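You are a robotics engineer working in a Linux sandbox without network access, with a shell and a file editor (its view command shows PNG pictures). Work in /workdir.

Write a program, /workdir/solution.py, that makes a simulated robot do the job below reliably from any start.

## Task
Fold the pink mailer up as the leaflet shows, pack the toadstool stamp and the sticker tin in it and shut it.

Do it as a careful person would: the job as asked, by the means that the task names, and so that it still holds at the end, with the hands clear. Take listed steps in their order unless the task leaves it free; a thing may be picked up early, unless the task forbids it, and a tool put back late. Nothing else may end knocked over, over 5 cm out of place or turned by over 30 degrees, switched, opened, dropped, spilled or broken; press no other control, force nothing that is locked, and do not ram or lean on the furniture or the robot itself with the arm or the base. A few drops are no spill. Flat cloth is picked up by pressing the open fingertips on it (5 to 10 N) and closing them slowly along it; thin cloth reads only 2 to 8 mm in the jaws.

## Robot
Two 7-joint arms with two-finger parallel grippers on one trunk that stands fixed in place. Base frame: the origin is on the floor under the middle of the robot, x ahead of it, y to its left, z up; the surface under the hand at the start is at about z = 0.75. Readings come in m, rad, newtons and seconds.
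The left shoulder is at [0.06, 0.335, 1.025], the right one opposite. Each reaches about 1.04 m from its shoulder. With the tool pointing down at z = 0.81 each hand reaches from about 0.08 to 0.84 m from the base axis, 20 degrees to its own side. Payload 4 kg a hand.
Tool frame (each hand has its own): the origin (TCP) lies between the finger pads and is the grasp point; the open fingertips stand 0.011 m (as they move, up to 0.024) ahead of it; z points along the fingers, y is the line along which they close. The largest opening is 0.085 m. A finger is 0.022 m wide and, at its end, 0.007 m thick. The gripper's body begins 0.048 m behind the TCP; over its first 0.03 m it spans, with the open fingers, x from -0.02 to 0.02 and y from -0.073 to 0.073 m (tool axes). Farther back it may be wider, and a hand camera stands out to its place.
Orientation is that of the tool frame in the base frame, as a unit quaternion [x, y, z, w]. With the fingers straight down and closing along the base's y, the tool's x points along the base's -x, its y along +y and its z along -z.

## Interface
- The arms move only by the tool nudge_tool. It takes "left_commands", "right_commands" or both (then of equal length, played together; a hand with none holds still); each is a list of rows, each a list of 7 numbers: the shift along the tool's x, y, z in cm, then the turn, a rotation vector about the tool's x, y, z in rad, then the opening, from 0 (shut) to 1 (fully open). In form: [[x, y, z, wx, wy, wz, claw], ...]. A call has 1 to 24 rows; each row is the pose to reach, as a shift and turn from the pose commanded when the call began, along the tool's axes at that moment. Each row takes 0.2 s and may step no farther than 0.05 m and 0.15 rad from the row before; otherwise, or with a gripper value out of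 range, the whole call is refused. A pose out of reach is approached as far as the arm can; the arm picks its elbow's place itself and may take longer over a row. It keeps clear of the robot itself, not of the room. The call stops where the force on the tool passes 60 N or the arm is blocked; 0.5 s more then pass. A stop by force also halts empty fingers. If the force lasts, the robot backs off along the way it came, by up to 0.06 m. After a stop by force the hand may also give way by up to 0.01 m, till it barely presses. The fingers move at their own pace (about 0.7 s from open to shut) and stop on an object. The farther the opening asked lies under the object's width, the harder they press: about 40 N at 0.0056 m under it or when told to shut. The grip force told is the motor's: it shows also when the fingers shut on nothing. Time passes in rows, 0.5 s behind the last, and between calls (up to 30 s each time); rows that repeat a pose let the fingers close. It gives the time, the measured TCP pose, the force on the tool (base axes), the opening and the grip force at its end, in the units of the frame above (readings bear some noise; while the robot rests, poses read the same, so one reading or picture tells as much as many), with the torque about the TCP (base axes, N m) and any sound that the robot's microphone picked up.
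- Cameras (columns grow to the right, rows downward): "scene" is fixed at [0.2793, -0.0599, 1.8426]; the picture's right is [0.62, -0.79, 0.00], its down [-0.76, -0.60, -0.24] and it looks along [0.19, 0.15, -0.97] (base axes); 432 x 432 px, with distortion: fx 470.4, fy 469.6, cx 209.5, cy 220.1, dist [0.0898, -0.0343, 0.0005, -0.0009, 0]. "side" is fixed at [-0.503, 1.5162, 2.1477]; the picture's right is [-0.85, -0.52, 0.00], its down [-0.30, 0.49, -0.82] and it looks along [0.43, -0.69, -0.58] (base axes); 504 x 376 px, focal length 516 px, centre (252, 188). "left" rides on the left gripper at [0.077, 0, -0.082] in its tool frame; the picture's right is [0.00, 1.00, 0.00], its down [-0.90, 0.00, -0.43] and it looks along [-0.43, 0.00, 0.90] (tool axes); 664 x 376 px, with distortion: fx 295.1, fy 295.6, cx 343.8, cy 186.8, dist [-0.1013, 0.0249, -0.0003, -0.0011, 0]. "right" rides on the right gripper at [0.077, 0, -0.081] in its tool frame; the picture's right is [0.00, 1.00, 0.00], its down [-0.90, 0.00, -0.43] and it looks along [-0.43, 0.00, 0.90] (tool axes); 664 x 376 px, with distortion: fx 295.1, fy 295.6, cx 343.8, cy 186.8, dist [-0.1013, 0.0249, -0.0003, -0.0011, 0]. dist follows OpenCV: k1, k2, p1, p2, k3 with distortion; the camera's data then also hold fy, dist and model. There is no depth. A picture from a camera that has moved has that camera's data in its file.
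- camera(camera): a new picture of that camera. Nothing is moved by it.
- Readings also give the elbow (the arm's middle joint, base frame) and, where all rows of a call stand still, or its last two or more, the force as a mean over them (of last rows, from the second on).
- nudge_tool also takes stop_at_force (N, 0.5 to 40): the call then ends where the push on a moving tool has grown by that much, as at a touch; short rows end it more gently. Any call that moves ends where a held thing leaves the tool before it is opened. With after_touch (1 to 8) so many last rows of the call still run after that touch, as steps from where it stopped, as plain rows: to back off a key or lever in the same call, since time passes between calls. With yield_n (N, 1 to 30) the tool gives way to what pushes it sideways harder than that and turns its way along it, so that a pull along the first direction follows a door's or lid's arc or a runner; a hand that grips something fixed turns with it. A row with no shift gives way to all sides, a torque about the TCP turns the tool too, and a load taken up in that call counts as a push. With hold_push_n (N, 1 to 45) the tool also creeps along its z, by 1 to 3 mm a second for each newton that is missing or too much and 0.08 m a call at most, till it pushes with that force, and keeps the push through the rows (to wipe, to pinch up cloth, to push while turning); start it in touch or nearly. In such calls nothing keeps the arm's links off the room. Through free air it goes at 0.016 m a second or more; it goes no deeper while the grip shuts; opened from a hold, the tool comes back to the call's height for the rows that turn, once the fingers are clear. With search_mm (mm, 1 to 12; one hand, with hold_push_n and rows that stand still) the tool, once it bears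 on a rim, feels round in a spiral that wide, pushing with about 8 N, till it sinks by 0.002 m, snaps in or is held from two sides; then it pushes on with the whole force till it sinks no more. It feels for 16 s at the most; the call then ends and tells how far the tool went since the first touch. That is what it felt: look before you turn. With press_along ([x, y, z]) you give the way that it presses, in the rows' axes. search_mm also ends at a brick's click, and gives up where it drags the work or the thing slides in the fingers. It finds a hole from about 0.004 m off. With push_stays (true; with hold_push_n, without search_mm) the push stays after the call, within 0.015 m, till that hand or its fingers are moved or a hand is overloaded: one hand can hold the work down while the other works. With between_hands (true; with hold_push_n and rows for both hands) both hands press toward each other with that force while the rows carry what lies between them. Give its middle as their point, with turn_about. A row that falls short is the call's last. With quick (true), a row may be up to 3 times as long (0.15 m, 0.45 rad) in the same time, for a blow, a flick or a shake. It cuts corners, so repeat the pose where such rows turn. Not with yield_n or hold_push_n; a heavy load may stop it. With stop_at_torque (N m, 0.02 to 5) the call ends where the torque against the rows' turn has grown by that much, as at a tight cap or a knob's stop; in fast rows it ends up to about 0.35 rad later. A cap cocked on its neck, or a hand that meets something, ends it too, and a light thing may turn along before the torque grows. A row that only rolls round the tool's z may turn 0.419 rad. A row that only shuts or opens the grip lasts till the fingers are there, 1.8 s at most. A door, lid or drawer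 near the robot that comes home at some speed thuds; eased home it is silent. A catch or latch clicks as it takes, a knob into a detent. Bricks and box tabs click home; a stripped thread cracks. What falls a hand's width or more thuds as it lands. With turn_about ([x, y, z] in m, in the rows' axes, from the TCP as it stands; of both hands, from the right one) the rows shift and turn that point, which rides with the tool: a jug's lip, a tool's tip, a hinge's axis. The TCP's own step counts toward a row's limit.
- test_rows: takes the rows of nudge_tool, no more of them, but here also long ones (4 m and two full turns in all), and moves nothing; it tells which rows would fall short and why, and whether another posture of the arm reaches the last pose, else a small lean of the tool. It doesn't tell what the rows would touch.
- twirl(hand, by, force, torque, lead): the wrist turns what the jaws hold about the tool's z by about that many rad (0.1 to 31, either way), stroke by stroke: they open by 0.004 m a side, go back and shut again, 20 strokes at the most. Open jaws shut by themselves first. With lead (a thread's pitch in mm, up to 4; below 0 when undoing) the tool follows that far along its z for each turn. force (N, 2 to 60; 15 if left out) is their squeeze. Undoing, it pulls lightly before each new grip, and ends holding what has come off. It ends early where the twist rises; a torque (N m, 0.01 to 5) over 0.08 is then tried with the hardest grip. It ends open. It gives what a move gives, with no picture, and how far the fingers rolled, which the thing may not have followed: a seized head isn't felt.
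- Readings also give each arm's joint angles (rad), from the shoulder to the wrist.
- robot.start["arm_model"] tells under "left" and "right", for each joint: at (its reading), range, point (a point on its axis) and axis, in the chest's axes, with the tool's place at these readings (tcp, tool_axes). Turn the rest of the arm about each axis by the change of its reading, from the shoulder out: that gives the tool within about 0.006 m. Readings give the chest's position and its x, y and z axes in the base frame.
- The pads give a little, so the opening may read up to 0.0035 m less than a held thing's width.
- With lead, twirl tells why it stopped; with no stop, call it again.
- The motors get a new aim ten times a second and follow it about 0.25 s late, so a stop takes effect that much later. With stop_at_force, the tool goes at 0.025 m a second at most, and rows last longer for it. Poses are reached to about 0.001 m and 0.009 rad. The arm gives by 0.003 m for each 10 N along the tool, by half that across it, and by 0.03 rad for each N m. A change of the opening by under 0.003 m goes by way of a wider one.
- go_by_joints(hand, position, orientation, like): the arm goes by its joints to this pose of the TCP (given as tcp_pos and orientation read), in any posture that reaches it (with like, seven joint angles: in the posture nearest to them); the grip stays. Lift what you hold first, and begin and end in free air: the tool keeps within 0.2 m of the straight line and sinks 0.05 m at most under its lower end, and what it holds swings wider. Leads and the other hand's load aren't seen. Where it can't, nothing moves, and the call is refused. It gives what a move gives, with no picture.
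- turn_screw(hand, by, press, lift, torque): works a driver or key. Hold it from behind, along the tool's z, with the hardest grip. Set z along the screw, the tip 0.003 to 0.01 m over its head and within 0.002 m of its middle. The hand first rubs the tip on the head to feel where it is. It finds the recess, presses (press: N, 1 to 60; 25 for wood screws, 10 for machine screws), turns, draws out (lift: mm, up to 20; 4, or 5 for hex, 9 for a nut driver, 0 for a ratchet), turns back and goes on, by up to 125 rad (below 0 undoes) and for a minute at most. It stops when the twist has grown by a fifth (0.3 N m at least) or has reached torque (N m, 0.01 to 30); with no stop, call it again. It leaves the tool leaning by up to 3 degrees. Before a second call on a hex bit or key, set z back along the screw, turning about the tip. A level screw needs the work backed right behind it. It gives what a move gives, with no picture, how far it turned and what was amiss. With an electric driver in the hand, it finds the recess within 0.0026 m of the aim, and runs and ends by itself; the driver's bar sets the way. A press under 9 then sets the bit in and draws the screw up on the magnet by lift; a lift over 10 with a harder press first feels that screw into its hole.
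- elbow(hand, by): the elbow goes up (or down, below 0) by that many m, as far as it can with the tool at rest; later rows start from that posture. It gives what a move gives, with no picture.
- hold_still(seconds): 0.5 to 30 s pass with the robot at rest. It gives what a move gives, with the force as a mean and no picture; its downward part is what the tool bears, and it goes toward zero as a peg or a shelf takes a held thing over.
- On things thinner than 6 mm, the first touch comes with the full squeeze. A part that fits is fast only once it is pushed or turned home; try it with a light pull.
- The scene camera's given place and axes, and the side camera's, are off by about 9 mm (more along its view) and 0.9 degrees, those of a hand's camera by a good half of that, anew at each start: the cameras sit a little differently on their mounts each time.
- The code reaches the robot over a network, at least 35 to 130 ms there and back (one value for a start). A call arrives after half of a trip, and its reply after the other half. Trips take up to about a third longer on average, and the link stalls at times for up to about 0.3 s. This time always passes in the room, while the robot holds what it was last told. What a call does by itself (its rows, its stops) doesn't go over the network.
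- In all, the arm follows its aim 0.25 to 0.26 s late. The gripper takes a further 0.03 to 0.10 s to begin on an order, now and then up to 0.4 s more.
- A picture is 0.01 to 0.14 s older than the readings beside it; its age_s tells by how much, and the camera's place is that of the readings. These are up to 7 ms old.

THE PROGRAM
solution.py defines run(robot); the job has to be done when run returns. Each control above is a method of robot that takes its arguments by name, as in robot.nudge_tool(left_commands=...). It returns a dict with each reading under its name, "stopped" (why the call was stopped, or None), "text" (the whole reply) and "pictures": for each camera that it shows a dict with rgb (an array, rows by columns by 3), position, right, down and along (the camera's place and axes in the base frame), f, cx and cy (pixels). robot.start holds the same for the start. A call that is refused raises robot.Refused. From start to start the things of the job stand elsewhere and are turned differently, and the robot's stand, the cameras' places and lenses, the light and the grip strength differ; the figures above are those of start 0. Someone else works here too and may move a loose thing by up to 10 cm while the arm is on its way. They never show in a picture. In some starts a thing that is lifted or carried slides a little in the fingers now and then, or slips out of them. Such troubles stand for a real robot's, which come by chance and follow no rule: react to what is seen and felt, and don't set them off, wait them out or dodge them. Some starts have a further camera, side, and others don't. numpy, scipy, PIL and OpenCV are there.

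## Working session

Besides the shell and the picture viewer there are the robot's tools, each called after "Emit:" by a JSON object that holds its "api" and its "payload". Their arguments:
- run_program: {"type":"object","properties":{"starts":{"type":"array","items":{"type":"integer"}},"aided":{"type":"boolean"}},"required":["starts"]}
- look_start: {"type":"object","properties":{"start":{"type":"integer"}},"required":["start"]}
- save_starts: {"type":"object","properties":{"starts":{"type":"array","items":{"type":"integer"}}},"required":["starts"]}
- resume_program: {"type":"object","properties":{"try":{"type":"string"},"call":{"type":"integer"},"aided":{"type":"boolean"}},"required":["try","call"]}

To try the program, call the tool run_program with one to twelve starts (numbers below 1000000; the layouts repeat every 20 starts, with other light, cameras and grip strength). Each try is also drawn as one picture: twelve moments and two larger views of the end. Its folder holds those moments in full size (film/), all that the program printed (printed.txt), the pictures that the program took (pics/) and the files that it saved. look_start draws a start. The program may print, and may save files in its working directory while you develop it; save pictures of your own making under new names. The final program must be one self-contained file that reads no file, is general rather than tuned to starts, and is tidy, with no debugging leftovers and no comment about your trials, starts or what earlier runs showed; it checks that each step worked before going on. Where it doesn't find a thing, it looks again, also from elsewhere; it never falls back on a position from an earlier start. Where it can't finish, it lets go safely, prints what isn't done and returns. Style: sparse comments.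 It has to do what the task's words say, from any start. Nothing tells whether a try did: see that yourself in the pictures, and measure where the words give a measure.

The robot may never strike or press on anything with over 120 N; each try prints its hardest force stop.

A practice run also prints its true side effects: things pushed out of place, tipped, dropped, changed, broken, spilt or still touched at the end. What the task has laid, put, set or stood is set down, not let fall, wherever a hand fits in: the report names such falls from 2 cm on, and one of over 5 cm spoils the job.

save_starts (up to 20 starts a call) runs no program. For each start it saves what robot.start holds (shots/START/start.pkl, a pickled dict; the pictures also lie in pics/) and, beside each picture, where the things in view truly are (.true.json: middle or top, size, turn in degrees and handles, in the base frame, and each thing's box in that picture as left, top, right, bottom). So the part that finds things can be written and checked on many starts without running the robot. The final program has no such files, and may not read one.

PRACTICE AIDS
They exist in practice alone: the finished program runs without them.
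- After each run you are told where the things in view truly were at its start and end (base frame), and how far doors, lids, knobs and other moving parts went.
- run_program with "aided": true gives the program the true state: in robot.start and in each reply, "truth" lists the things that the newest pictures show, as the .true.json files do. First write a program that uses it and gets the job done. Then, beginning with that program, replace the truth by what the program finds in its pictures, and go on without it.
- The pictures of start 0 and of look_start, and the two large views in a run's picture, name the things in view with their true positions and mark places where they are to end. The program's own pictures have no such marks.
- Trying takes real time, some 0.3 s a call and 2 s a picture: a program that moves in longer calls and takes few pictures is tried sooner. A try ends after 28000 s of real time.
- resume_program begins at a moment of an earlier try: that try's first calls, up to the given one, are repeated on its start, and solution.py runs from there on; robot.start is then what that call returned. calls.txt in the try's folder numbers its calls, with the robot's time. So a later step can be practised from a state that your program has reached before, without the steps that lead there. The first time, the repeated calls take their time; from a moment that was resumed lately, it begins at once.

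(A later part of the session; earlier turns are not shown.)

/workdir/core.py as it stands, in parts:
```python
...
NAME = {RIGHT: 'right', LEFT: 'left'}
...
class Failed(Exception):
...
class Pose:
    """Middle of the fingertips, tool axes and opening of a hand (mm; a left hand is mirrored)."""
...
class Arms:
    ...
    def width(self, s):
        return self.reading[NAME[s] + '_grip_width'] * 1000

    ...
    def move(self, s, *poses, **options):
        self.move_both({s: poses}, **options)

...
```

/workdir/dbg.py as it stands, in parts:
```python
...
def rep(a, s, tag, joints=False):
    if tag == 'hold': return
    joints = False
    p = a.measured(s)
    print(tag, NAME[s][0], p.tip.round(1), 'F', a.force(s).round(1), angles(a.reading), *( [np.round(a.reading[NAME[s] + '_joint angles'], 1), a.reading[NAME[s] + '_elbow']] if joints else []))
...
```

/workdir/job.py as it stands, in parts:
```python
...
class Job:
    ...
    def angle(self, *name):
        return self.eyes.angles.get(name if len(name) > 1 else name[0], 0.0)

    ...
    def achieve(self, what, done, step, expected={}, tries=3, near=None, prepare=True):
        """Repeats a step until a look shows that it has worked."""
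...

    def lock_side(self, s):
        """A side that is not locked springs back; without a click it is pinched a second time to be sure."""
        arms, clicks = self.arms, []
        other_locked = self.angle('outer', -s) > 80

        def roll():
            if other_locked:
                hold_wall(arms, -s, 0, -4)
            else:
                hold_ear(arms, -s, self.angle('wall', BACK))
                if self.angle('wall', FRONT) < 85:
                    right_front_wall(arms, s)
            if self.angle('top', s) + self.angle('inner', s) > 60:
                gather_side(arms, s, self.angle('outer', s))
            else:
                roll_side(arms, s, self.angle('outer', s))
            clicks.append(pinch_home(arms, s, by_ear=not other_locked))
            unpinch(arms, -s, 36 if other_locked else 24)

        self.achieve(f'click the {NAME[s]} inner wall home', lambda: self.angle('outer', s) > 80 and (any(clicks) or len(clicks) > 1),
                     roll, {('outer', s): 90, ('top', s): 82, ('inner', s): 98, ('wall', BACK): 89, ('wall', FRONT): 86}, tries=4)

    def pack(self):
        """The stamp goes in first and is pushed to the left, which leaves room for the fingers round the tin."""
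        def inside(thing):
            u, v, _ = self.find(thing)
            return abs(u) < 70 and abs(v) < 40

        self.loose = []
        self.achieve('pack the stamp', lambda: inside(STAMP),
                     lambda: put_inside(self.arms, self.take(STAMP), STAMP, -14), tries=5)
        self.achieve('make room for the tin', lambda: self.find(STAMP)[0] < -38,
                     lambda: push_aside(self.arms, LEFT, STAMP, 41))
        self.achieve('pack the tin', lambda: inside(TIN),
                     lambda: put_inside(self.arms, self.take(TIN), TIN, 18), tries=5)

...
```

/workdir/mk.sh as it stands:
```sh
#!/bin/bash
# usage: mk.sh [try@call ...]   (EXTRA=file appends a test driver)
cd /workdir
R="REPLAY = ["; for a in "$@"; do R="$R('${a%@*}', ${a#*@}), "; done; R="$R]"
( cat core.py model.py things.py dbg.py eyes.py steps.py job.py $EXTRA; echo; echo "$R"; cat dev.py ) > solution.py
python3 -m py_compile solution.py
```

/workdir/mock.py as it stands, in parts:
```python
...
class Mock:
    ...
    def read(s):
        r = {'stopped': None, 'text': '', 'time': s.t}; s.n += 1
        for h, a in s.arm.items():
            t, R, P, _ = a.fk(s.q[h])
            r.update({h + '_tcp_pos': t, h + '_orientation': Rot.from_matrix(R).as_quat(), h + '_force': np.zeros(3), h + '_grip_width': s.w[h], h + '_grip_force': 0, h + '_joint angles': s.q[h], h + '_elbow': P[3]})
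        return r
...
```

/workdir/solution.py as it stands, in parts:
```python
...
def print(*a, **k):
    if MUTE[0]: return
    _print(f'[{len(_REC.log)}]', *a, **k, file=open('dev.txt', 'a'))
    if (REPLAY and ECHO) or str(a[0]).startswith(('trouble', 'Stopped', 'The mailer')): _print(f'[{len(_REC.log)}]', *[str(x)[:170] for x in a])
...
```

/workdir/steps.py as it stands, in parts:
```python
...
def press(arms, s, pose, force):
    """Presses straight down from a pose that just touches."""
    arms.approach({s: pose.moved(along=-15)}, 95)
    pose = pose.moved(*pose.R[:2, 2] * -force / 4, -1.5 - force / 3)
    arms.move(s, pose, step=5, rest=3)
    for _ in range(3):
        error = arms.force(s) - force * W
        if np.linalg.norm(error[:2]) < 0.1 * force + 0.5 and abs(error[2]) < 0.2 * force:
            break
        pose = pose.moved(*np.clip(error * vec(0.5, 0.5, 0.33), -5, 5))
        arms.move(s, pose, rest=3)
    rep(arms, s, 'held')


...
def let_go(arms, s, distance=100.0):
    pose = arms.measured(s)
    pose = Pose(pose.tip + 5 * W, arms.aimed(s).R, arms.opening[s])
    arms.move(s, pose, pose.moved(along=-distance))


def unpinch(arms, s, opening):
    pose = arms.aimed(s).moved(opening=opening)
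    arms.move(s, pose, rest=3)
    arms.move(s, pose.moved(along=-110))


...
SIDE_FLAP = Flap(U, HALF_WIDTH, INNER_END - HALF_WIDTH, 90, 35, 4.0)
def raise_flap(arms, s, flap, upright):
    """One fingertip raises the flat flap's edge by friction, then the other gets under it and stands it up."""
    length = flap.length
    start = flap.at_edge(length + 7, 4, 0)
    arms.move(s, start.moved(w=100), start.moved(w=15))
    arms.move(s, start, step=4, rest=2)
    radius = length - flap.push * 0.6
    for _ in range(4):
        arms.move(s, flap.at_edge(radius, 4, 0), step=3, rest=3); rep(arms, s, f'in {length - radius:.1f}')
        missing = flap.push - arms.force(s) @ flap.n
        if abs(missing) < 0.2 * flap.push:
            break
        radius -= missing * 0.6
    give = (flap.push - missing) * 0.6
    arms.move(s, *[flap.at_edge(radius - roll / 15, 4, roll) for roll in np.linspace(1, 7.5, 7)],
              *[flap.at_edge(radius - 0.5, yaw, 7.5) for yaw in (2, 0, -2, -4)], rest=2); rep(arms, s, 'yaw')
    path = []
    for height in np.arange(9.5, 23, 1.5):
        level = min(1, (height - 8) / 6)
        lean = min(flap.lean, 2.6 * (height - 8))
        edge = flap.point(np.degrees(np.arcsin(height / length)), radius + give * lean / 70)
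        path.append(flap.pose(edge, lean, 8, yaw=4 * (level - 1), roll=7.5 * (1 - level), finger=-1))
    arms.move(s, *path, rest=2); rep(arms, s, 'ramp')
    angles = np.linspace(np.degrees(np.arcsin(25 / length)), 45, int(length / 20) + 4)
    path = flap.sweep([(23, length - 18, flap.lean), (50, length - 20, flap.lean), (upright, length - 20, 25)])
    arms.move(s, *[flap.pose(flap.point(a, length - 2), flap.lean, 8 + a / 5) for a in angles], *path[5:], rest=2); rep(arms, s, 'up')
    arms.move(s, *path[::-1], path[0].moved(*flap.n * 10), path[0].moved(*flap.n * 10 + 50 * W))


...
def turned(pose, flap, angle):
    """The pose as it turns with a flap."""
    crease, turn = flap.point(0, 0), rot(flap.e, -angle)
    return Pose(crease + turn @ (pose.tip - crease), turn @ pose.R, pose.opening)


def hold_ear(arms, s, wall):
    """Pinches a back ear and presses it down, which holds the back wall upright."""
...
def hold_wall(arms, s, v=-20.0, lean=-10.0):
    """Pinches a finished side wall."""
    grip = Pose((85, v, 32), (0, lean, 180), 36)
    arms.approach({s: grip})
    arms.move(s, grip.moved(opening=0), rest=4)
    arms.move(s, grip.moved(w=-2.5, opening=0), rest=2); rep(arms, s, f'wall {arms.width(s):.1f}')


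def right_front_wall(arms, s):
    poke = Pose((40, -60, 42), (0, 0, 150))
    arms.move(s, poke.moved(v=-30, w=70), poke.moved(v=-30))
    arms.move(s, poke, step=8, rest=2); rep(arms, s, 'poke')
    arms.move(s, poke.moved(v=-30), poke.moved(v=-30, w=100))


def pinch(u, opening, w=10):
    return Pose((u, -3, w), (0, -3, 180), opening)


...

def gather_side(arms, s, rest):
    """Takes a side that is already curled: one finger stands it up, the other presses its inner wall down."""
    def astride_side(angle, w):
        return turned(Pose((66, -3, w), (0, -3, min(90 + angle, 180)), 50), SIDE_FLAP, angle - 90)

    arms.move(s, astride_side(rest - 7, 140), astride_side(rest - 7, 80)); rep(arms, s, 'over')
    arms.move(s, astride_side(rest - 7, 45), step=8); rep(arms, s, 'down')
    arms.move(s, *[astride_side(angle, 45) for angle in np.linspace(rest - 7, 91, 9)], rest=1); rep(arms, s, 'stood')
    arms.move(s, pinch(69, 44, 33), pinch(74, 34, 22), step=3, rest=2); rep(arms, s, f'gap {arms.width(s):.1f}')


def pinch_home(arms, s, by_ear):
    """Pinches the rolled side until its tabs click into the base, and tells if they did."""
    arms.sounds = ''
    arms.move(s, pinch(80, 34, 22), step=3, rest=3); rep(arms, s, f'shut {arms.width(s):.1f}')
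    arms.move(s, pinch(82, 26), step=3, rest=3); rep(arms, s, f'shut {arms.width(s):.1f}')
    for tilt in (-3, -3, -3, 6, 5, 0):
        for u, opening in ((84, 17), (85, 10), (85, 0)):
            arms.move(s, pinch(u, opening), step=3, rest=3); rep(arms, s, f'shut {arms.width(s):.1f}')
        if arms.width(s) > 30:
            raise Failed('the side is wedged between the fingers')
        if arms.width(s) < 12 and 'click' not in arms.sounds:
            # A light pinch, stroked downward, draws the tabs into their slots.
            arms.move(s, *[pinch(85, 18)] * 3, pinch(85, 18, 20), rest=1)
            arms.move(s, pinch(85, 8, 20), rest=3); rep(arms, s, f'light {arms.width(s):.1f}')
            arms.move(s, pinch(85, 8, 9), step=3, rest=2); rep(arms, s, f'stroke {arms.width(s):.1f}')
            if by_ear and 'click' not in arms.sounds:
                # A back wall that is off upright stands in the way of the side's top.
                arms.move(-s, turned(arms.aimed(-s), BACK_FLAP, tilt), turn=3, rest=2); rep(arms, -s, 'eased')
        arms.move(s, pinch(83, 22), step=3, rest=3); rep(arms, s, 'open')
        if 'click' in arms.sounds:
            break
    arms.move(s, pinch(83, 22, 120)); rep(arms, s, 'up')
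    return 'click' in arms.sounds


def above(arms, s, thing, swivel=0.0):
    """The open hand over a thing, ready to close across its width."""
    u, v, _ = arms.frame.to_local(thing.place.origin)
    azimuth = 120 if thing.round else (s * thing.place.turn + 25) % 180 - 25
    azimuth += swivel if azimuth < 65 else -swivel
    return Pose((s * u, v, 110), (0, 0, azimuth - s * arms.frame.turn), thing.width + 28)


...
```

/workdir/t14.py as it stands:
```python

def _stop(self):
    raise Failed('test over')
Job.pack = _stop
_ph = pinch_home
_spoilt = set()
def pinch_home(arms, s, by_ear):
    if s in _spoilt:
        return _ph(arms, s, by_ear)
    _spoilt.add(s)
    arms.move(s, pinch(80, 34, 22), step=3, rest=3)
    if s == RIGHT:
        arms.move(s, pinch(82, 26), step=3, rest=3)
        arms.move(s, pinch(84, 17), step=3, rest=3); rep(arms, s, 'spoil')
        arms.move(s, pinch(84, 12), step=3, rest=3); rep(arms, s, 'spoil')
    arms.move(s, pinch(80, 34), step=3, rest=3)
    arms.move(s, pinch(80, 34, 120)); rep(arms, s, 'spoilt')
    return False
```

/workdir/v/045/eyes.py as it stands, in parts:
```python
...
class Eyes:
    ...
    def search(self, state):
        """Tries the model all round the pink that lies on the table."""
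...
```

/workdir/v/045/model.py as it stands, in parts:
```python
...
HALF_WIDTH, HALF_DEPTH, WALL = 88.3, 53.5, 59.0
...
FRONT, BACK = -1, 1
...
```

```bash
cd /workdir && sed -E 's/ (lfe|tf|rbe|rfe|lbe)=-?[0-9]+//g; s/ ear..=[0-9]+//g' runs/051_start88/dev.txt | head -62 | tail -n +4 | cut -c1-130
```

```text
[257] spoil r [82.  -2.3 13.3] F [-2.6  0.   5. ] 524,68 4 t0 fw=87 liw=1 low=37 lwt=1 riw=77 row=89 rwt=88
[258] spoil r [84.6 -2.  13.3] F [ 1.4 -2.3  7.3] 524,68 4 t0 fw=87 liw=1 low=37 lwt=1 riw=100 row=90 rwt=72
[260] spoilt r [ 79.4  -2.4 118.7] F [0.  0.3 0.1] 521,70 3 t0 bw=91 liw=1 low=37 lwt=1 riw=52 rwt=57
[266] SEEN 521,70 3 wall-=87 wall+=85 outer+=51 top+=54 inner+=99 outer-=38 1.000
[266] > click the right inner wall home
[271] ear 2.8 l [85.4 22.4 26.6] F [ 0.2 -0.1 -0.2] 522,70 3 t0 bw=86 fw=87 liw=1 low=37 lwt=1
[275] over r [130.6  -1.   71. ] F [-0.3  0.7 -0.2] 523,69 5 t1 liw=1 low=37 lwt=1 riw=52 row=51 rwt=56
[276] down r [105.8  -1.2  51. ] F [ 3.3 -1.3  8.2] 522,71 4 t0 liw=1 low=37 lwt=1 riw=46 row=62 rwt=70
[277] stood r [65.4  0.  50. ] F [2.5 1.  8.2] 518,74 0 t1 liw=1 low=37 lwt=1 riw=79 row=86 rwt=36
[278] gap 46.0 r [63.5  0.7 45.2] F [-5.1 -3.6 29.9] 519,74 0 t1 liw=1 low=37 lwt=1 riw=104 row=90 rwt=13
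[279] shut 45.2 r [66.2  1.1 44. ] F [-9.2 -1.5 27.6] 519,72 0 t1 liw=1 low=37 lwt=1 riw=106 row=90 rwt=13
[280] shut 43.5 r [66.7  1.2 40.1] F [-7.3 -4.9 40.2] 519,71 1 t0 liw=1 low=37 lwt=1 riw=111 row=91 rwt=12
[281]   STOP stopped in row 3 (right hand): the held thing left the tool; the commanded pose is now the measured one
[282] shut 17.5 r [84.8 -3.8  9.6] F [-2.   0.6 -0.7] 524,70 4 t2 bw=89 liw=1 low=37 lwt=1 riw=105 row=90 rwt=70
[283] shut 9.6 r [85.7 -3.9  9.2] F [-2.7  0.6 -0.1] 524,70 4 t1 bw=89 liw=1 low=37 lwt=1 riw=110 row=90 rwt=70
[284] shut 9.6 r [85.8 -4.4  8.7] F [-2.9  0.1 -0. ] 524,69 4 t1 bw=89 liw=1 low=37 lwt=1 riw=110 row=90 rwt=70
[286] light 10.9 r [87.2 -4.  20.6] F [ 0.8 -1.   0.1] 529,70 8 t1 fw=86 liw=1 low=37 lwt=1 riw=111 row=90 rwt=69
[287] stroke 10.9 r [87.1 -1.8 14.6] F [ 2.2 -2.3  8.3] 529,70 8 t0 fw=86 liw=1 low=37 lwt=1 riw=108 row=90 rwt=72
[288] eased l [88.  23.4 28.7] F [ 2.5  1.4 -1.6] 530,70 7 t1 fw=86 liw=1 low=37 lwt=1 riw=108 row=90 rwt=72
[289] open r [84.7 -3.7  9.7] F [-0.2  0.2 -0.4] 531,68 8 t1 fw=86 liw=1 low=37 lwt=1 riw=107 row=90 rwt=72
[290] shut 17.1 r [85.7 -3.7 10.4] F [0.6 0.1 0. ] 530,69 8 t0 fw=86 liw=1 low=37 lwt=1 riw=106 row=90 rwt=72
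[291] shut 11.5 r [87.4 -3.2  9.7] F [ 2.2 -0.8  0.4] 530,70 8 t1 fw=86 liw=1 low=37 lwt=1 riw=107 row=90 rwt=73
[292] shut 10.6 r [86.4 -4.6  9.9] F [ 2.5 -2.6  1. ] 530,70 7 t1 fw=86 liw=1 low=37 lwt=1 riw=107 row=90 rwt=73
[294] light 11.3 r [86.7 -4.3 19.9] F [ 2.1 -1.5  0.2] 530,70 8 t1 fw=86 liw=1 low=37 lwt=1 riw=107 row=90 rwt=73
[295] stroke 11.3 r [86.5 -2.3 14.2] F [ 3. -2.  9.] 530,70 8 t1 fw=86 liw=1 low=37 lwt=1 riw=106 row=90 rwt=74
[296] eased l [88.3 25.1 30.1] F [ 3.5  2.2 -0.1] 530,70 7 t1 fw=86 liw=1 low=37 lwt=1 riw=106 row=90 rwt=75
[297] open r [84.6 -2.8  9.9] F [0.1 0.2 0. ] 529,68 7 t0 fw=86 liw=1 low=37 lwt=1 riw=105 row=90 rwt=74
[298] shut 16.3 r [85.  -3.9  9.9] F [ 0.3  0.  -0.4] 528,69 7 t0 fw=86 liw=1 low=37 lwt=1 riw=105 row=90 rwt=74
[299] shut 10.6 r [86.6 -4.2  9.6] F [ 1.8 -0.7 -0.3] 528,70 6 t0 fw=86 liw=1 low=37 lwt=1 riw=106 row=90 rwt=74
[300] shut 10.3 r [86.2 -5.1  9.5] F [ 1.7 -2.3  0. ] 528,70 6 t0 fw=86 liw=1 low=37 lwt=1 riw=106 row=90 rwt=74
[302] light 10.8 r [87.1 -4.2 20.4] F [ 1.2 -1.5  0.6] 528,69 6 t0 fw=86 liw=1 low=37 lwt=1 riw=106 row=90 rwt=74
[303] stroke 10.8 r [86.4 -1.6 14.8] F [ 3.  -1.3  7.6] 529,70 7 t0 fw=86 liw=1 low=37 lwt=1 riw=106 row=90 rwt=74
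[304] eased l [87.8 26.7 31.3] F [ 1.7  1.7 -0.4] 529,70 6 t1 fw=86 liw=1 low=37 lwt=1 riw=106 row=90 rwt=75
[305] open r [84.8 -4.  10.9] F [ 0.  -0.1  0. ] 528,69 7 t1 fw=86 liw=1 low=37 lwt=1 riw=106 row=90 rwt=73
[306] shut 17.1 r [85.7 -4.  10.6] F [ 0.  -0.2  0.1] 528,69 7 t1 fw=86 liw=1 low=37 lwt=1 riw=106 row=90 rwt=73
[307]   STOP stopped in row 4 (right hand): the held thing left the tool; the commanded pose is now the measured one
[308] shut 11.1 r [86.3 -3.  10.6] F [ 4.8 -2.1  2.4] 529,70 7 t1 fw=86 liw=1 low=37 lwt=1 riw=107 row=90 rwt=73
[309] shut 10.3 r [86.2 -3.8 10.3] F [ 3.5 -2.9  2.2] 529,70 6 t1 fw=86 liw=1 low=37 lwt=1 riw=107 row=90 rwt=73
[311] light 10.5 r [85.4 -3.1 19.8] F [ 2.9 -1.3  0.2] 526,70 5 t4 fw=86 liw=1 low=37 lwt=1 riw=107 row=90 rwt=73
[312] stroke 10.5 r [85.3 -2.2 11.6] F [ 3.7 -1.6  5.5] 527,70 6 t1 fw=86 liw=1 low=37 lwt=1 riw=107 row=90 rwt=73
[313] eased l [87.6 22.4 27.4] F [ 3.   1.8 -0.3] 527,70 6 t1 fw=86 liw=1 low=37 lwt=1 riw=106 row=90 rwt=74
[314] open r [82.2 -1.9 10.7] F [ 0.3  0.  -0.2] 526,68 6 t0 fw=86 liw=1 low=37 lwt=1 riw=105 row=90 rwt=74
[315] shut 17.3 r [83.7 -2.1 10.2] F [ 1.3 -0.5 -0.1] 526,69 6 t0 fw=86 liw=1 low=37 lwt=1 riw=105 row=90 rwt=74
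[316] shut 10.0 r [84.9 -3.  10.2] F [ 2.7 -1.4  0.3] 526,70 5 t0 fw=86 liw=1 low=37 lwt=1 riw=106 row=90 rwt=74
[317] shut 10.0 r [84.6 -3.6  9.8] F [ 2.6 -3.2  0.5] 526,71 5 t1 fw=86 liw=1 low=37 lwt=1 riw=106 row=90 rwt=74
[319] light 10.4 r [85.7 -3.3 19.7] F [ 2.5 -1.1 -0.4] 526,70 5 t0 fw=86 liw=1 low=37 lwt=1 riw=106 row=90 rwt=74
[320] stroke 10.0 r [85.2 -3.1  9.2] F [ 2.4 -1.3  0.9] 524,70 5 t0 fw=86 liw=1 low=37 lwt=1 riw=106 row=90 rwt=74
[321] eased l [86.7 20.7 25.9] F [3.  1.6 1.6] 525,71 4 t1 bw=91 liw=1 low=37 lwt=1 riw=106 row=90 rwt=74
[322] open r [81.7 -2.5 10.4] F [0.1 0.  0.1] 523,69 4 t1 fw=86 liw=1 low=37 lwt=1 riw=105 row=90 rwt=74
[323] shut 16.7 r [83.  -2.4 10.3] F [-0.1 -0.1  0.3] 523,69 4 t1 fw=86 liw=1 low=37 lwt=1 riw=105 row=90 rwt=74
[324] shut 10.5 r [84.4 -2.7 10.2] F [ 1.6 -0.9 -0.2] 523,70 4 t1 bw=91 liw=1 low=37 lwt=1 riw=105 row=90 rwt=74
[325] shut 9.6 r [84.7 -2.9 10.3] F [ 2.6 -2.   0.2] 523,70 4 t1 bw=91 liw=1 low=37 lwt=1 riw=106 row=90 rwt=75
[327] light 9.7 r [84.7 -2.  20.8] F [ 1.9 -1.2 -0.3] 523,70 4 t1 liw=1 low=37 lwt=1 riw=106 row=90 rwt=75
[328] stroke 9.8 r [84.6 -0.8 13.4] F [2.4 0.2 5. ] 523,71 4 t0 liw=1 low=37 lwt=1 riw=106 row=90 rwt=75
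[329] eased l [86.4 19.6 24.8] F [ 2.5  1.2 -0.4] 523,71 4 t0 bw=91 liw=1 low=37 lwt=1 riw=106 row=90 rwt=75
[330] open r [82.1 -3.  11. ] F [-0.2  0.   0.4] 522,70 4 t0 fw=86 liw=1 low=37 lwt=1 riw=105 row=90 rwt=74
[331] up r [ 82.2  -4.  121.1] F [0.6 0.9 0.2] 522,70 4 t0 bw=91 fw=86 liw=1 low=37 lwt=1 rwt=74
[338] SEEN 521,70 3 wall-=86 wall+=90 outer+=88 top+=89 inner+=98 outer-=38 0.999
[338] > click the left inner wall home
```

```bash
cd /workdir && python3 - <<'E'
s=open('steps.py').read()
a=s.index("def gather_side"); b=s.index("def pinch_home")
s=s[:a]+'''def gather_side(arms, s, rest):
    """Takes a side that is already curled: one finger stands it up, the other draws its inner wall down."""
    def astride_side(angle, w=52):
        return turned(Pose((70, -3, w), (0, -3, min(90 + angle, 180)), 40), SIDE_FLAP, angle - 90)

    arms.move(s, astride_side(rest - 5, 140), astride_side(rest - 5, 80)); rep(arms, s, 'over')
    arms.move(s, astride_side(rest - 5), step=8); rep(arms, s, 'down')
    arms.move(s, *map(astride_side, np.linspace(rest - 5, 91, 9)), rest=1); rep(arms, s, 'stood')
    arms.move(s, pinch(63, 55, 39), step=3, rest=1); rep(arms, s, f'gap {arms.width(s):.1f}')
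    arms.move(s, pinch(68, 46, 27), pinch(74, 34, 22), step=3, rest=1); rep(arms, s, f'gap {arms.width(s):.1f}')


'''+s[b:]
s=s.replace("for tilt in (-3, -3, -3, 6, 5, 0):","for tilt in (-3, -3, 0, 3):")
a=s.index("def above")
s=s[:a]+'''def seat_side(arms, s):
    """Presses on the top of a side whose tabs stand in their slots."""
    press(arms, s, Pose((82, -3, WALL + 4), (0, -3, 180)), 25)
    let_go(arms, s)


'''+s[a:]
open('steps.py','w').write(s)
j=open('job.py').read()
a=j.index("    def lock_side"); b=j.index("    def pack")
j=j[:a]+'''    def lock_side(self, s):
        arms = self.arms
        other_locked = self.angle('outer', -s) > 80
        locked = False

        def stands():
            return self.angle('outer', s) > 80

        def roll():
            nonlocal locked
            if stands():
                seat_side(arms, s)
                locked = True
                return
            if other_locked:
                hold_wall(arms, -s, 0, -4)
            else:
                hold_ear(arms, -s, self.angle('wall', BACK))
                if self.angle('wall', FRONT) < 85:
                    right_front_wall(arms, s)
            curled = self.angle('top', s) + self.angle('inner', s) > 60
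            (gather_side if curled else roll_side)(arms, s, self.angle('outer', s))
            locked = pinch_home(arms, s, by_ear=not other_locked)
            unpinch(arms, -s, 36 if other_locked else 24)

        self.achieve(f'click the {NAME[s]} inner wall home', lambda: locked and stands(), roll,
                     {('outer', s): 90, ('top', s): 82, ('inner', s): 98, ('wall', BACK): 89, ('wall', FRONT): 86}, tries=4)

'''+j[b:]
open('job.py','w').write(j)
E
EXTRA=t14.py ./mk.sh 045_start88@251
```

```text
(no output)
```

Emit:
{"api": "resume_program", "payload": {"try": "045_start88", "call": 251, "aided": true}}

```text
start 88: the program ran to its end; ended at 685 s after 91 calls; force stops 0; side effects: none; picture: runs/052_start88/film.png
truly, at the start (base frame, m): pink mailer middle [0.47, 0.014, 0.751], turned -59.0 degrees; toadstool stamp middle [0.463, 0.25, 0.759], turned -178.0 degrees; pink mailer inside top [0.473, 0.017, 0.753], turned -59.0 degrees; sticker tin middle [0.489, -0.268, 0.758], turned -115.0 degrees; pink mailer left back ear middle [0.484, 0.149, 0.751], turned to 0.0 degrees (shut 90.0, open 0.0); pink mailer left lid wing middle [0.561, 0.184, 0.751], turned to 0.0 degrees (shut 90.0, open 0.0); pink mailer left inner wall middle [0.376, 0.172, 0.751], turned to 0.0 degrees (shut 90.0, open 0.0); pink mailer left wall top middle [0.393, 0.144, 0.751], turned to 0.0 degrees (shut 90.0, open 0.0); pink mailer left outer wall middle [0.409, 0.116, 0.751], turned to -0.0 degrees (shut 90.0, open 0.0); pink mailer right inner wall middle [0.564, -0.143, 0.751], turned to 0.0 degrees (shut 90.0, open 0.0); pink mailer right front ear middle [0.455, -0.12, 0.751], turned to -0.0 degrees (shut 90.0, open 0.0);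 pink mailer right wall top middle [0.547, -0.115, 0.751], turned to 0.0 degrees (shut 90.0, open 0.0); pink mailer lid middle [0.611, 0.099, 0.751], turned to -0.0 degrees (shut 90.0, open 0.0); pink mailer back wall middle [0.541, 0.057, 0.751], turned to -0.0 degrees (shut 90.0, open 0.0); pink mailer right outer wall middle [0.53, -0.087, 0.751], turned to -0.0 degrees (shut 90.0, open 0.0); pink mailer tuck flap middle [0.678, 0.139, 0.751], turned to -0.0 degrees (shut 90.0, open 0.0)
truly, at the end (base frame, m): pink mailer middle [0.524, 0.069, 0.751], turned -87.0 degrees; toadstool stamp middle [0.463, 0.42, 0.759], turned -177.0 degrees; pink mailer inside top [0.528, 0.069, 0.753], turned -87.0 degrees; sticker tin middle [0.488, -0.354, 0.758], turned -115.0 degrees; pink mailer left lid wing middle [0.579, 0.171, 0.863], turned to 0.0 degrees (shut 90.0, open 0.0); pink mailer right lid wing middle [0.59, -0.026, 0.863], turned to 0.0 degrees (shut 90.0, open 0.0); pink mailer tuck flap middle [0.589, 0.073, 0.94], turned to 1.0 degrees (shut 90.0, open 0.0); pink mailer right wall top middle [0.528, -0.016, 0.811], turned to 81.3 degrees (shut 90.0, open 0.0); pink mailer left wall top middle [0.519, 0.154, 0.811], turned to 81.9 degrees (shut 90.0, open 0.0); pink mailer right outer wall middle [0.529, -0.019, 0.781], turned to 89.5 degrees (shut 90.0, open 0.0); pink mailer left outer wall middle [0.518, 0.158, 0.781], turned to 89.5 degrees (shut 90.0, open 0.0); pink mailer left back ear middle [0.551, 0.156, 0.781], turned to 89.4 degrees (shut 90.0, open 0.0); pink mailer right inner wall middle [0.528, -0.012, 0.783], turned to 97.9 degrees (shut 90.0, open 0.0); pink mailer right back ear middle [0.561, -0.014, 0.781], turned to 89.4 degrees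 (shut 90.0, open 0.0); pink mailer right front ear middle [0.497, -0.018, 0.781], turned to 89.4 degrees (shut 90.0, open 0.0); pink mailer left inner wall middle [0.519, 0.15, 0.782], turned to 97.3 degrees (shut 90.0, open 0.0)
truly, parts that move: pink mailer left back ear turns from 90 (shut) to 0 (open) degrees: 0 at the start, 0 to 90.5 on the way, 89.4 at the end; pink mailer left lid wing turns from 90 (shut) to 0 (open) degrees: 0 at the start, 0 to 0 on the way, 0 at the end; pink mailer left inner wall turns from 90 (shut) to 0 (open) degrees: 0 at the start, 0 to 109 on the way, 97.3 at the end; pink mailer left wall top turns from 90 (shut) to 0 (open) degrees: 0 at the start, 0 to 98.4 on the way, 81.9 at the end; pink mailer left outer wall turns from 90 (shut) to 0 (open) degrees: -0 at the start, -0 to 90.4 on the way, 89.5 at the end; pink mailer right inner wall turns from 90 (shut) to 0 (open) degrees: 0 at the start, 0 to 109.5 on the way, 97.9 at the end; pink mailer right front ear turns from 90 (shut) to 0 (open) degrees: -0 at the start, -0 to 90 on the way, 89.4 at the end; pink mailer right wall top turns from 90 (shut) to 0 (open) degrees: 0 at the start, 0 to 99.2 on the way, 81.3 at the end
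replay ('045_start88', 251) 6.200000000000062
[342] Stopped: test over. Not done: pack the stamp and the tin, shut the lid.
END 524,69 3 t0 bw=86 fw=87 lbe=89 lfe=89 liw=97 low=90 lwt=82 rbe=89 rfe=89 riw=98 row=90 rwt=81 tf=1
```

```bash
cd /workdir && sed -E 's/ (lfe|tf|rbe|rfe|lbe)=-?[0-9]+//g; s/ ear..=[0-9]+//g' runs/052_start88/dev.txt | tail -n +4 | grep -vE "shut (1[3-9]|[23][0-9])|open r|open l" | head -70 | cut -c1-130
```

```text
[257] spoil r [82.2 -2.4 13.7] F [-1.3 -1.1  6.4] 523,68 4 t0 fw=87 liw=1 low=39 lwt=1 riw=81 row=89 rwt=85
[258] spoil r [82.9 -2.2 13.9] F [ 0.4 -2.3  7.8] 523,68 4 t0 fw=87 liw=1 low=39 lwt=1 riw=85 row=89 rwt=82
[260] spoilt r [ 78.9  -2.2 119.9] F [-0.1 -0.3  0.1] 521,69 3 t0 bw=91 liw=1 low=38 lwt=1 riw=44 rwt=57
[266] SEEN 521,70 3 wall-=87 wall+=85 outer+=50 top+=52 inner+=100 outer-=39 1.000
[266] > click the right inner wall home
[271] ear 2.8 l [85.8 22.  26.3] F [ 0.1 -0.1  0.2] 521,70 3 t0 bw=86 fw=87 liw=1 low=38 lwt=1
[275] over r [129.3  -3.   69.2] F [-0.4 -0.5  0.6] 522,70 4 t0 liw=1 low=38 lwt=1 riw=44 row=51 rwt=57
[276] down r [113.3  -2.4  52. ] F [ 2.6 -0.4  5.5] 522,73 3 t0 liw=1 low=38 lwt=1 riw=47 row=57 rwt=70
[277] stood r [69.2 -2.7 51.3] F [1.  1.1 0.7] 520,71 2 t0 liw=1 low=38 lwt=1 riw=49 row=89 rwt=65
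[278] gap 55.0 r [62.3 -3.2 39.3] F [ 0.3  0.1 -0.5] 520,71 2 t0 fw=87 liw=1 low=38 lwt=1 riw=52 row=88 rwt=68
[279] gap 33.9 r [73.7 -2.7 22.4] F [-0.2  0.4  1. ] 520,71 2 t0 fw=87 liw=1 low=38 lwt=1 riw=66 row=88 rwt=83
[283] shut 12.3 r [84.8 -2.5 10.5] F [-0.8 -0.6  3.8] 522,69 4 t0 bw=86 liw=1 low=38 lwt=1 riw=107 row=90 rwt=70
[284] shut 9.5 r [85.7 -2.6 10.7] F [-0.5 -0.8  4.2] 522,69 4 t0 bw=86 liw=1 low=38 lwt=1 riw=110 row=90 rwt=71
[286] light 9.7 r [85.8 -3.4 20.4] F [-0.2 -0.9  0.1] 523,69 4 t0 bw=86 liw=1 low=38 lwt=1 riw=101 row=90 rwt=79
[287]   !! heard click, click
[287] stroke 9.7 r [85.5 -1.7 16.1] F [ 2.3 -2.6 11.1] 523,69 4 t0 bw=86 liw=1 low=38 lwt=1 riw=100 row=90 rwt=80
[289] up r [ 83.6  -2.2 120. ] F [ 0.1 -0.2 -0.3] 523,69 4 t0 bw=86 liw=1 low=38 lwt=1 riw=99 row=90 rwt=80
[296] SEEN 522,69 4 wall-=87 wall+=85 outer+=88 top+=86 inner+=98 outer-=38 1.000
[296] > click the left inner wall home
[302] wall 9.4 r [85.7  1.  30.3] F [ 0.4 -0.6  2.8] 523,69 4 t0 bw=86 fw=87 riw=100 row=90 rwt=80
[304] 92 l [124.7  -3.6 102.9] F [ 0.4  0.4 -0. ] 524,69 4 t0 fw=87 liw=4 low=89 lwt=5 riw=100 row=90 rwt=81
[305] 96 l [82.5 -2.6 55.3] F [0.5 0.7 1.4] 524,69 4 t0 liw=10 low=90 lwt=82 riw=100 row=90 rwt=81
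[306] 144 l [87.5 -3.4 19.8] F [-1.4  0.7  1.8] 523,69 4 t0 liw=45 low=90 lwt=98 riw=100 row=90 rwt=81
[309] spoilt l [ 79.5  -2.4 120. ] F [-0.4  0.3 -0.4] 523,69 4 t0 bw=86 fw=87 liw=31 lwt=56 riw=100 row=90 rwt=81
[315] SEEN 523,69 3 wall-=86 wall+=86 outer+=89 top+=87 inner+=98 outer-=49 top-=58 inner-=93 1.000
[315] > click the left inner wall home
[321] wall 10.0 r [84.7  0.2 31.4] F [ 0.3 -0.8  3. ] 523,70 3 t0 bw=86 fw=87 riw=99 row=90 rwt=81
[322] over l [133.4  -2.4  69.7] F [-0.7  0.4  0. ] 523,70 3 t0 liw=31 low=50 lwt=56 riw=99 row=90 rwt=81
[323] down l [112.7  -2.3  51.5] F [2.5 0.2 4.5] 524,67 3 t0 liw=31 low=59 lwt=83 riw=99 row=90 rwt=81
[324] stood l [68.9 -3.2 51.1] F [0.2 0.3 0.3] 524,68 3 t0 liw=38 low=90 lwt=74 riw=99 row=90 rwt=81
[325] gap 54.8 l [63.4 -1.8 38.3] F [0.7 0.  0.9] 524,68 3 t0 fw=87 liw=41 low=88 lwt=79 riw=99 row=90 rwt=81
[326] gap 34.1 l [73.3 -2.8 21.5] F [-0.8 -0.5  1. ] 524,68 3 t0 fw=87 liw=51 low=89 lwt=97 riw=99 row=90 rwt=81
[330] shut 10.9 l [85.7 -2.3 10.5] F [-0.6 -0.8  5. ] 524,70 3 t0 fw=87 liw=108 low=90 lwt=70 riw=99 row=90 rwt=81
[331] shut 9.3 l [85.8 -3.  10.2] F [1.2 1.2 2.5] 524,70 3 t0 fw=87 liw=109 low=90 lwt=71 riw=99 row=90 rwt=81
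[333] light 9.7 l [85.4 -2.4 19.8] F [ 0.8 -0.5  2.2] 523,69 3 t0 liw=101 low=90 lwt=79 riw=99 row=90 rwt=81
[334]   !! heard click, click
[334] stroke 9.4 l [85.1 -1.4 10.2] F [0.5 0.3 4.4] 523,69 3 t0 fw=87 liw=98 low=90 lwt=82 riw=99 row=90 rwt=81
[336] up l [ 83.   -2.5 119.3] F [-0.1  0.6 -0.4] 523,69 3 t0 bw=86 fw=87 liw=97 lwt=82 riw=99 row=90 rwt=81
[342] SEEN 523,69 3 wall-=87 wall+=85 outer+=89 top+=87 inner+=98 outer-=88 top-=89 inner-=96 0.999
[342] Stopped: test over. Not done: pack the stamp and the tin, shut the lid.
```

```bash
cd /workdir && cat > t15.py <<'E'

def _stop(self):
    raise Failed('test over')
Job.pack = _stop
_ph = pinch_home
_spoilt = set()
def pinch_home(arms, s, by_ear):
    if s in _spoilt:
        return _ph(arms, s, by_ear)
    _spoilt.add(s)
    arms.move(s, pinch(80, 34, 22), step=3, rest=3)
    arms.move(s, pinch(82, 26), step=3, rest=3)
    for _ in range(3):
        for u, opening in ((84, 17), (85, 10), (85, 0)):
            arms.move(s, pinch(u, opening), step=3, rest=3); rep(arms, s, f'spoil {arms.width(s):.1f}')
        w = arms.width(s)
        arms.move(s, pinch(84, 20), step=3, rest=3)
        if w < 12: break
    arms.move(s, pinch(84, 20, 120)); rep(arms, s, 'spoilt')
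    return False
E
EXTRA=t15.py ./mk.sh 045_start88@251
```

```text
(no output)
```

Emit:
{"api": "resume_program", "payload": {"try": "045_start88", "call": 251, "aided": true}}

```text
start 88: the program ran to its end; ended at 633 s after 68 calls; force stops 0; side effects: none; picture: runs/053_start88/film.png
truly, at the start (base frame, m): pink mailer middle [0.47, 0.014, 0.751], turned -59.0 degrees; toadstool stamp middle [0.463, 0.25, 0.759], turned -178.0 degrees; pink mailer inside top [0.473, 0.017, 0.753], turned -59.0 degrees; sticker tin middle [0.489, -0.268, 0.758], turned -115.0 degrees; pink mailer left back ear middle [0.484, 0.149, 0.751], turned to 0.0 degrees (shut 90.0, open 0.0); pink mailer left lid wing middle [0.561, 0.184, 0.751], turned to 0.0 degrees (shut 90.0, open 0.0); pink mailer left inner wall middle [0.376, 0.172, 0.751], turned to 0.0 degrees (shut 90.0, open 0.0); pink mailer left wall top middle [0.393, 0.144, 0.751], turned to 0.0 degrees (shut 90.0, open 0.0); pink mailer left outer wall middle [0.409, 0.116, 0.751], turned to -0.0 degrees (shut 90.0, open 0.0); pink mailer right inner wall middle [0.564, -0.143, 0.751], turned to 0.0 degrees (shut 90.0, open 0.0); pink mailer right front ear middle [0.455, -0.12, 0.751], turned to -0.0 degrees (shut 90.0, open 0.0); pink mailer right wall top middle [0.547, -0.115, 0.751], turned to 0.0 degrees (shut 90.0, open 0.0); pink mailer lid middle [0.611, 0.099, 0.751], turned to -0.0 degrees (shut 90.0, open 0.0); pink mailer back wall middle [0.541, 0.057, 0.751], turned to -0.0 degrees (shut 90.0, open 0.0); pink mailer right outer wall middle [0.53, -0.087, 0.751], turned to -0.0 degrees (shut 90.0, open 0.0); pink mailer tuck flap middle [0.678, 0.139, 0.751], turned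 to -0.0 degrees (shut 90.0, open 0.0)
truly, at the end (base frame, m): pink mailer middle [0.522, 0.072, 0.751], turned -87.0 degrees; toadstool stamp middle [0.463, 0.42, 0.759], turned -177.0 degrees; pink mailer inside top [0.526, 0.072, 0.753], turned -87.0 degrees; sticker tin middle [0.488, -0.354, 0.758], turned -115.0 degrees; pink mailer left lid wing middle [0.567, 0.174, 0.863], turned to -0.5 degrees (shut 90.0, open 0.0); pink mailer right lid wing middle [0.579, -0.023, 0.863], turned to 0.0 degrees (shut 90.0, open 0.0); pink mailer tuck flap middle [0.57, 0.075, 0.94], turned to 1.0 degrees (shut 90.0, open 0.0); pink mailer right wall top middle [0.527, -0.013, 0.81], turned to 91.8 degrees (shut 90.0, open 0.0); pink mailer left wall top middle [0.517, 0.157, 0.81], turned to 92.8 degrees (shut 90.0, open 0.0); pink mailer right outer wall middle [0.527, -0.016, 0.781], turned to 89.5 degrees (shut 90.0, open 0.0); pink mailer left outer wall middle [0.517, 0.161, 0.781], turned to 89.5 degrees (shut 90.0, open 0.0); pink mailer left back ear middle [0.546, 0.159, 0.779], turned to 89.5 degrees (shut 90.0, open 0.0); pink mailer right inner wall middle [0.527, -0.009, 0.781], turned to 87.5 degrees (shut 90.0, open 0.0); pink mailer right front ear middle [0.496, -0.015, 0.781], turned to 89.5 degrees (shut 90.0, open 0.0); pink mailer right back ear middle [0.557, -0.011, 0.779], turned to 89.5 degrees (shut 90.0, open 0.0); pink mailer left inner wall middle [0.517, 0.154, 0.781], turned to 86.5 degrees (shut 90.0, open 0.0)
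truly, parts that move: pink mailer left back ear turns from 90 (shut) to 0 (open) degrees: 0 at the start, 0 to 90 on the way, 89.5 at the end; pink mailer left lid wing turns from 90 (shut) to 0 (open) degrees: 0 at the start, -0.5 to 0 on the way, -0.5 at the end; pink mailer left inner wall turns from 90 (shut) to 0 (open) degrees: 0 at the start, 0 to 109.5 on the way, 86.5 at the end; pink mailer left wall top turns from 90 (shut) to 0 (open) degrees: 0 at the start, 0 to 99.2 on the way, 92.8 at the end; pink mailer left outer wall turns from 90 (shut) to 0 (open) degrees: -0 at the start, -0 to 90.4 on the way, 89.5 at the end; pink mailer right inner wall turns from 90 (shut) to 0 (open) degrees: 0 at the start, 0 to 109.3 on the way, 87.5 at the end; pink mailer right front ear turns from 90 (shut) to 0 (open) degrees: -0 at the start, -0 to 90.1 on the way, 89.5 at the end; pink mailer right wall top turns from 90 (shut) to 0 (open) degrees: 0 at the start, 0 to 99.1 on the way, 91.8 at the end
replay ('045_start88', 251) 6.200000000000062
[319] Stopped: test over. Not done: pack the stamp and the tin, shut the lid.
END 522,72 3 t0 bw=91 fw=87 lbe=90 lfe=89 liw=86 low=90 lwt=93 rbe=90 rfe=90 riw=88 row=90 rwt=92 tf=1
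```

```bash
cd /workdir && sed -E 's/ (lfe|tf|rbe|rfe|lbe)=-?[0-9]+//g; s/ ear..=[0-9]+//g' runs/053_start88/dev.txt | tail -n +4 | grep -vE "(shut|spoil) (1[3-9]|[23][0-9])|open r|open l" | head -70 | cut -c1-130
```

```text
[262] spoil 11.9 r [85.5 -2.9 10.1] F [ 1.5 -1.6  0.3] 523,70 4 t0 fw=87 liw=1 low=37 lwt=1 riw=109 row=90 rwt=69
[263] spoil 10.2 r [85.1 -3.4 10. ] F [ 1.7 -2.3  1.7] 522,71 4 t0 fw=87 liw=1 low=37 lwt=1 riw=109 row=90 rwt=71
[265] spoilt r [ 82.7  -2.6 118.4] F [ 0.4 -0.5 -0.4] 522,71 4 t0 bw=91 liw=1 low=37 lwt=1 riw=104 row=90 rwt=75
[271] SEEN 522,71 4 wall-=87 wall+=91 outer+=89 top+=86 inner+=102 outer-=38 0.999
[271] > click the right inner wall home
[276]   !! heard click, click
[278] held r [81.  -3.3 61.1] F [ 0.6 -0.5 21.2] 522,71 4 t0 bw=91 fw=87 riw=86 row=90 rwt=94
[283] SEEN 522,71 3 wall-=87 wall+=91 outer+=89 top+=86 inner+=98 outer-=38 0.999
[283] > click the left inner wall home
[289] wall 9.8 r [84.9  0.1 31.8] F [0.2 0.7 2.7] 522,71 3 t0 bw=91 fw=87 riw=88 row=90 rwt=93
[291] 92 l [125.4  -2.7 102. ] F [0.4 0.  0.2] 521,72 3 t0 fw=87 liw=5 low=89 lwt=5 riw=88 row=90 rwt=93
[292] 96 l [81.6 -2.8 53.9] F [ 0.3 -0.4  1.5] 521,71 4 t0 liw=10 low=90 lwt=84 riw=88 row=90 rwt=93
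[293] 144 l [87.5 -3.6 19.4] F [-2.   0.9  0.5] 521,72 3 t0 liw=43 low=90 lwt=99 riw=88 row=90 rwt=93
[297]   STOP stopped in row 4 (left hand): the held thing left the tool; the commanded pose is now the measured one
[298] spoil 10.2 l [85.5 -2.6 10.4] F [ 0.6  0.6 -0.5] 521,72 3 t0 liw=110 low=90 lwt=69 riw=87 row=90 rwt=93
[299] spoil 9.5 l [85.9 -2.8 10.3] F [ 1.2  0.4 -0. ] 522,72 4 t0 liw=109 low=90 lwt=71 riw=87 row=90 rwt=93
[301] spoilt l [ 83.6  -1.9 121.4] F [ 0.  -0.6 -0.1] 522,72 3 t0 bw=91 fw=87 lwt=78 riw=87 row=90 rwt=93
[307] SEEN 522,73 3 wall-=87 wall+=90 outer+=88 top+=87 inner+=98 outer-=88 top-=88 inner-=96 0.999
[307] > click the left inner wall home
[312]   !! heard click, click
[314] held l [80.4 -2.6 60.9] F [ 0.7 -1.4 22.9] 522,72 3 t0 bw=91 fw=87 liw=86 low=90 lwt=94 riw=88 rwt=92
[319] SEEN 521,72 3 wall-=87 wall+=90 outer+=89 top+=87 inner+=98 outer-=88 top-=88 inner-=96 0.999
[319] Stopped: test over. Not done: pack the stamp and the tin, shut the lid.
```

```bash
cd /workdir && python3 - <<'E'
s=open('steps.py').read()
s=s.replace('"""Pinches the rolled side until its tabs click into the base, and tells if they did."""','"""Pinches the rolled side until its tabs click into the base."""')
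s=s.replace("""rep(arms, s, 'up')
    return 'click' in arms.sounds
""","""rep(arms, s, 'up')
""")
s=s.replace("(0, -3, 180)), 25)\n    let_go(arms, s)","(0, -3, 180)), 20)\n    let_go(arms, s)")
s=s.replace('"""Presses on the top of a side whose tabs stand in their slots."""','"""Presses a standing side\'s tabs all the way into their slots."""')
s=s.replace("    rep(arms, s, 'held')\n","    pass; rep(arms, s, 'held')\n")
open('steps.py','w').write(s)
j=open('job.py').read()
a=j.index("    def lock_side"); b=j.index("    def pack")
j=j[:a]+'''    def lock_side(self, s):
        """Rolls the side in and presses it home; one that has not caught springs back and is taken up again."""
        arms = self.arms
        expected = {('outer', s): 90, ('top', s): 86, ('inner', s): 94, ('wall', BACK): 89, ('wall', FRONT): 86}
        first = self.angle('outer', -s) < 80
        seated = False

        def roll():
            if first:
                hold_ear(arms, -s, self.angle('wall', BACK))
                if self.angle('wall', FRONT) < 85:
                    right_front_wall(arms, s)
            else:
                hold_wall(arms, -s, 0, -4)
            curled = self.angle('top', s) + self.angle('inner', s) > 60
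            (gather_side if curled else roll_side)(arms, s, self.angle('outer', s))
            pinch_home(arms, s, by_ear=first)
            unpinch(arms, -s, 24 if first else 36)

        def step():
            nonlocal seated
            if self.angle('outer', s) > 80:
                seat_side(arms, s)
                seated = True
            else:
                seated = False
                roll()

        self.achieve(f'lock the {NAME[s]} inner wall', lambda: seated and self.angle('outer', s) > 80, step, expected, tries=6)

'''+j[b:]
open('job.py','w').write(j)
E
cat > final.py <<'E'
import re, ast
src = ''.join(open(f'/workdir/{f}.py').read() for f in 'core model things eyes steps job'.split())
src = re.sub(r"\n *pass; rep\(.*", '', src)
src = re.sub(r"; rep\(.*", '', src)
src = re.sub(r"\n *(note\(self\)|show\(self\)|print\('>', what\))(?=\n)", '', src)
src = re.sub(r"\n{4,}", '\n\n\n', src)
head = '"""Folds the pink mailer, packs the toadstool stamp and the sticker tin in it and shuts it."""\n'
src = head + src
ast.parse(src)
assert not re.search(r"\b(rep|note|show|where)\(|truth|open\(", src), re.search(r"\b(rep|note|show|where)\(|truth|open\(", src)
open('/workdir/solution.py', 'w').write(src)
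print(len(src.splitlines()), 'lines, longest', max(map(len, src.splitlines())))
E
mkdir -p v/054 && cp core.py model.py things.py eyes.py steps.py job.py v/054/ && ./mk.sh
```

```text
(no output)
```

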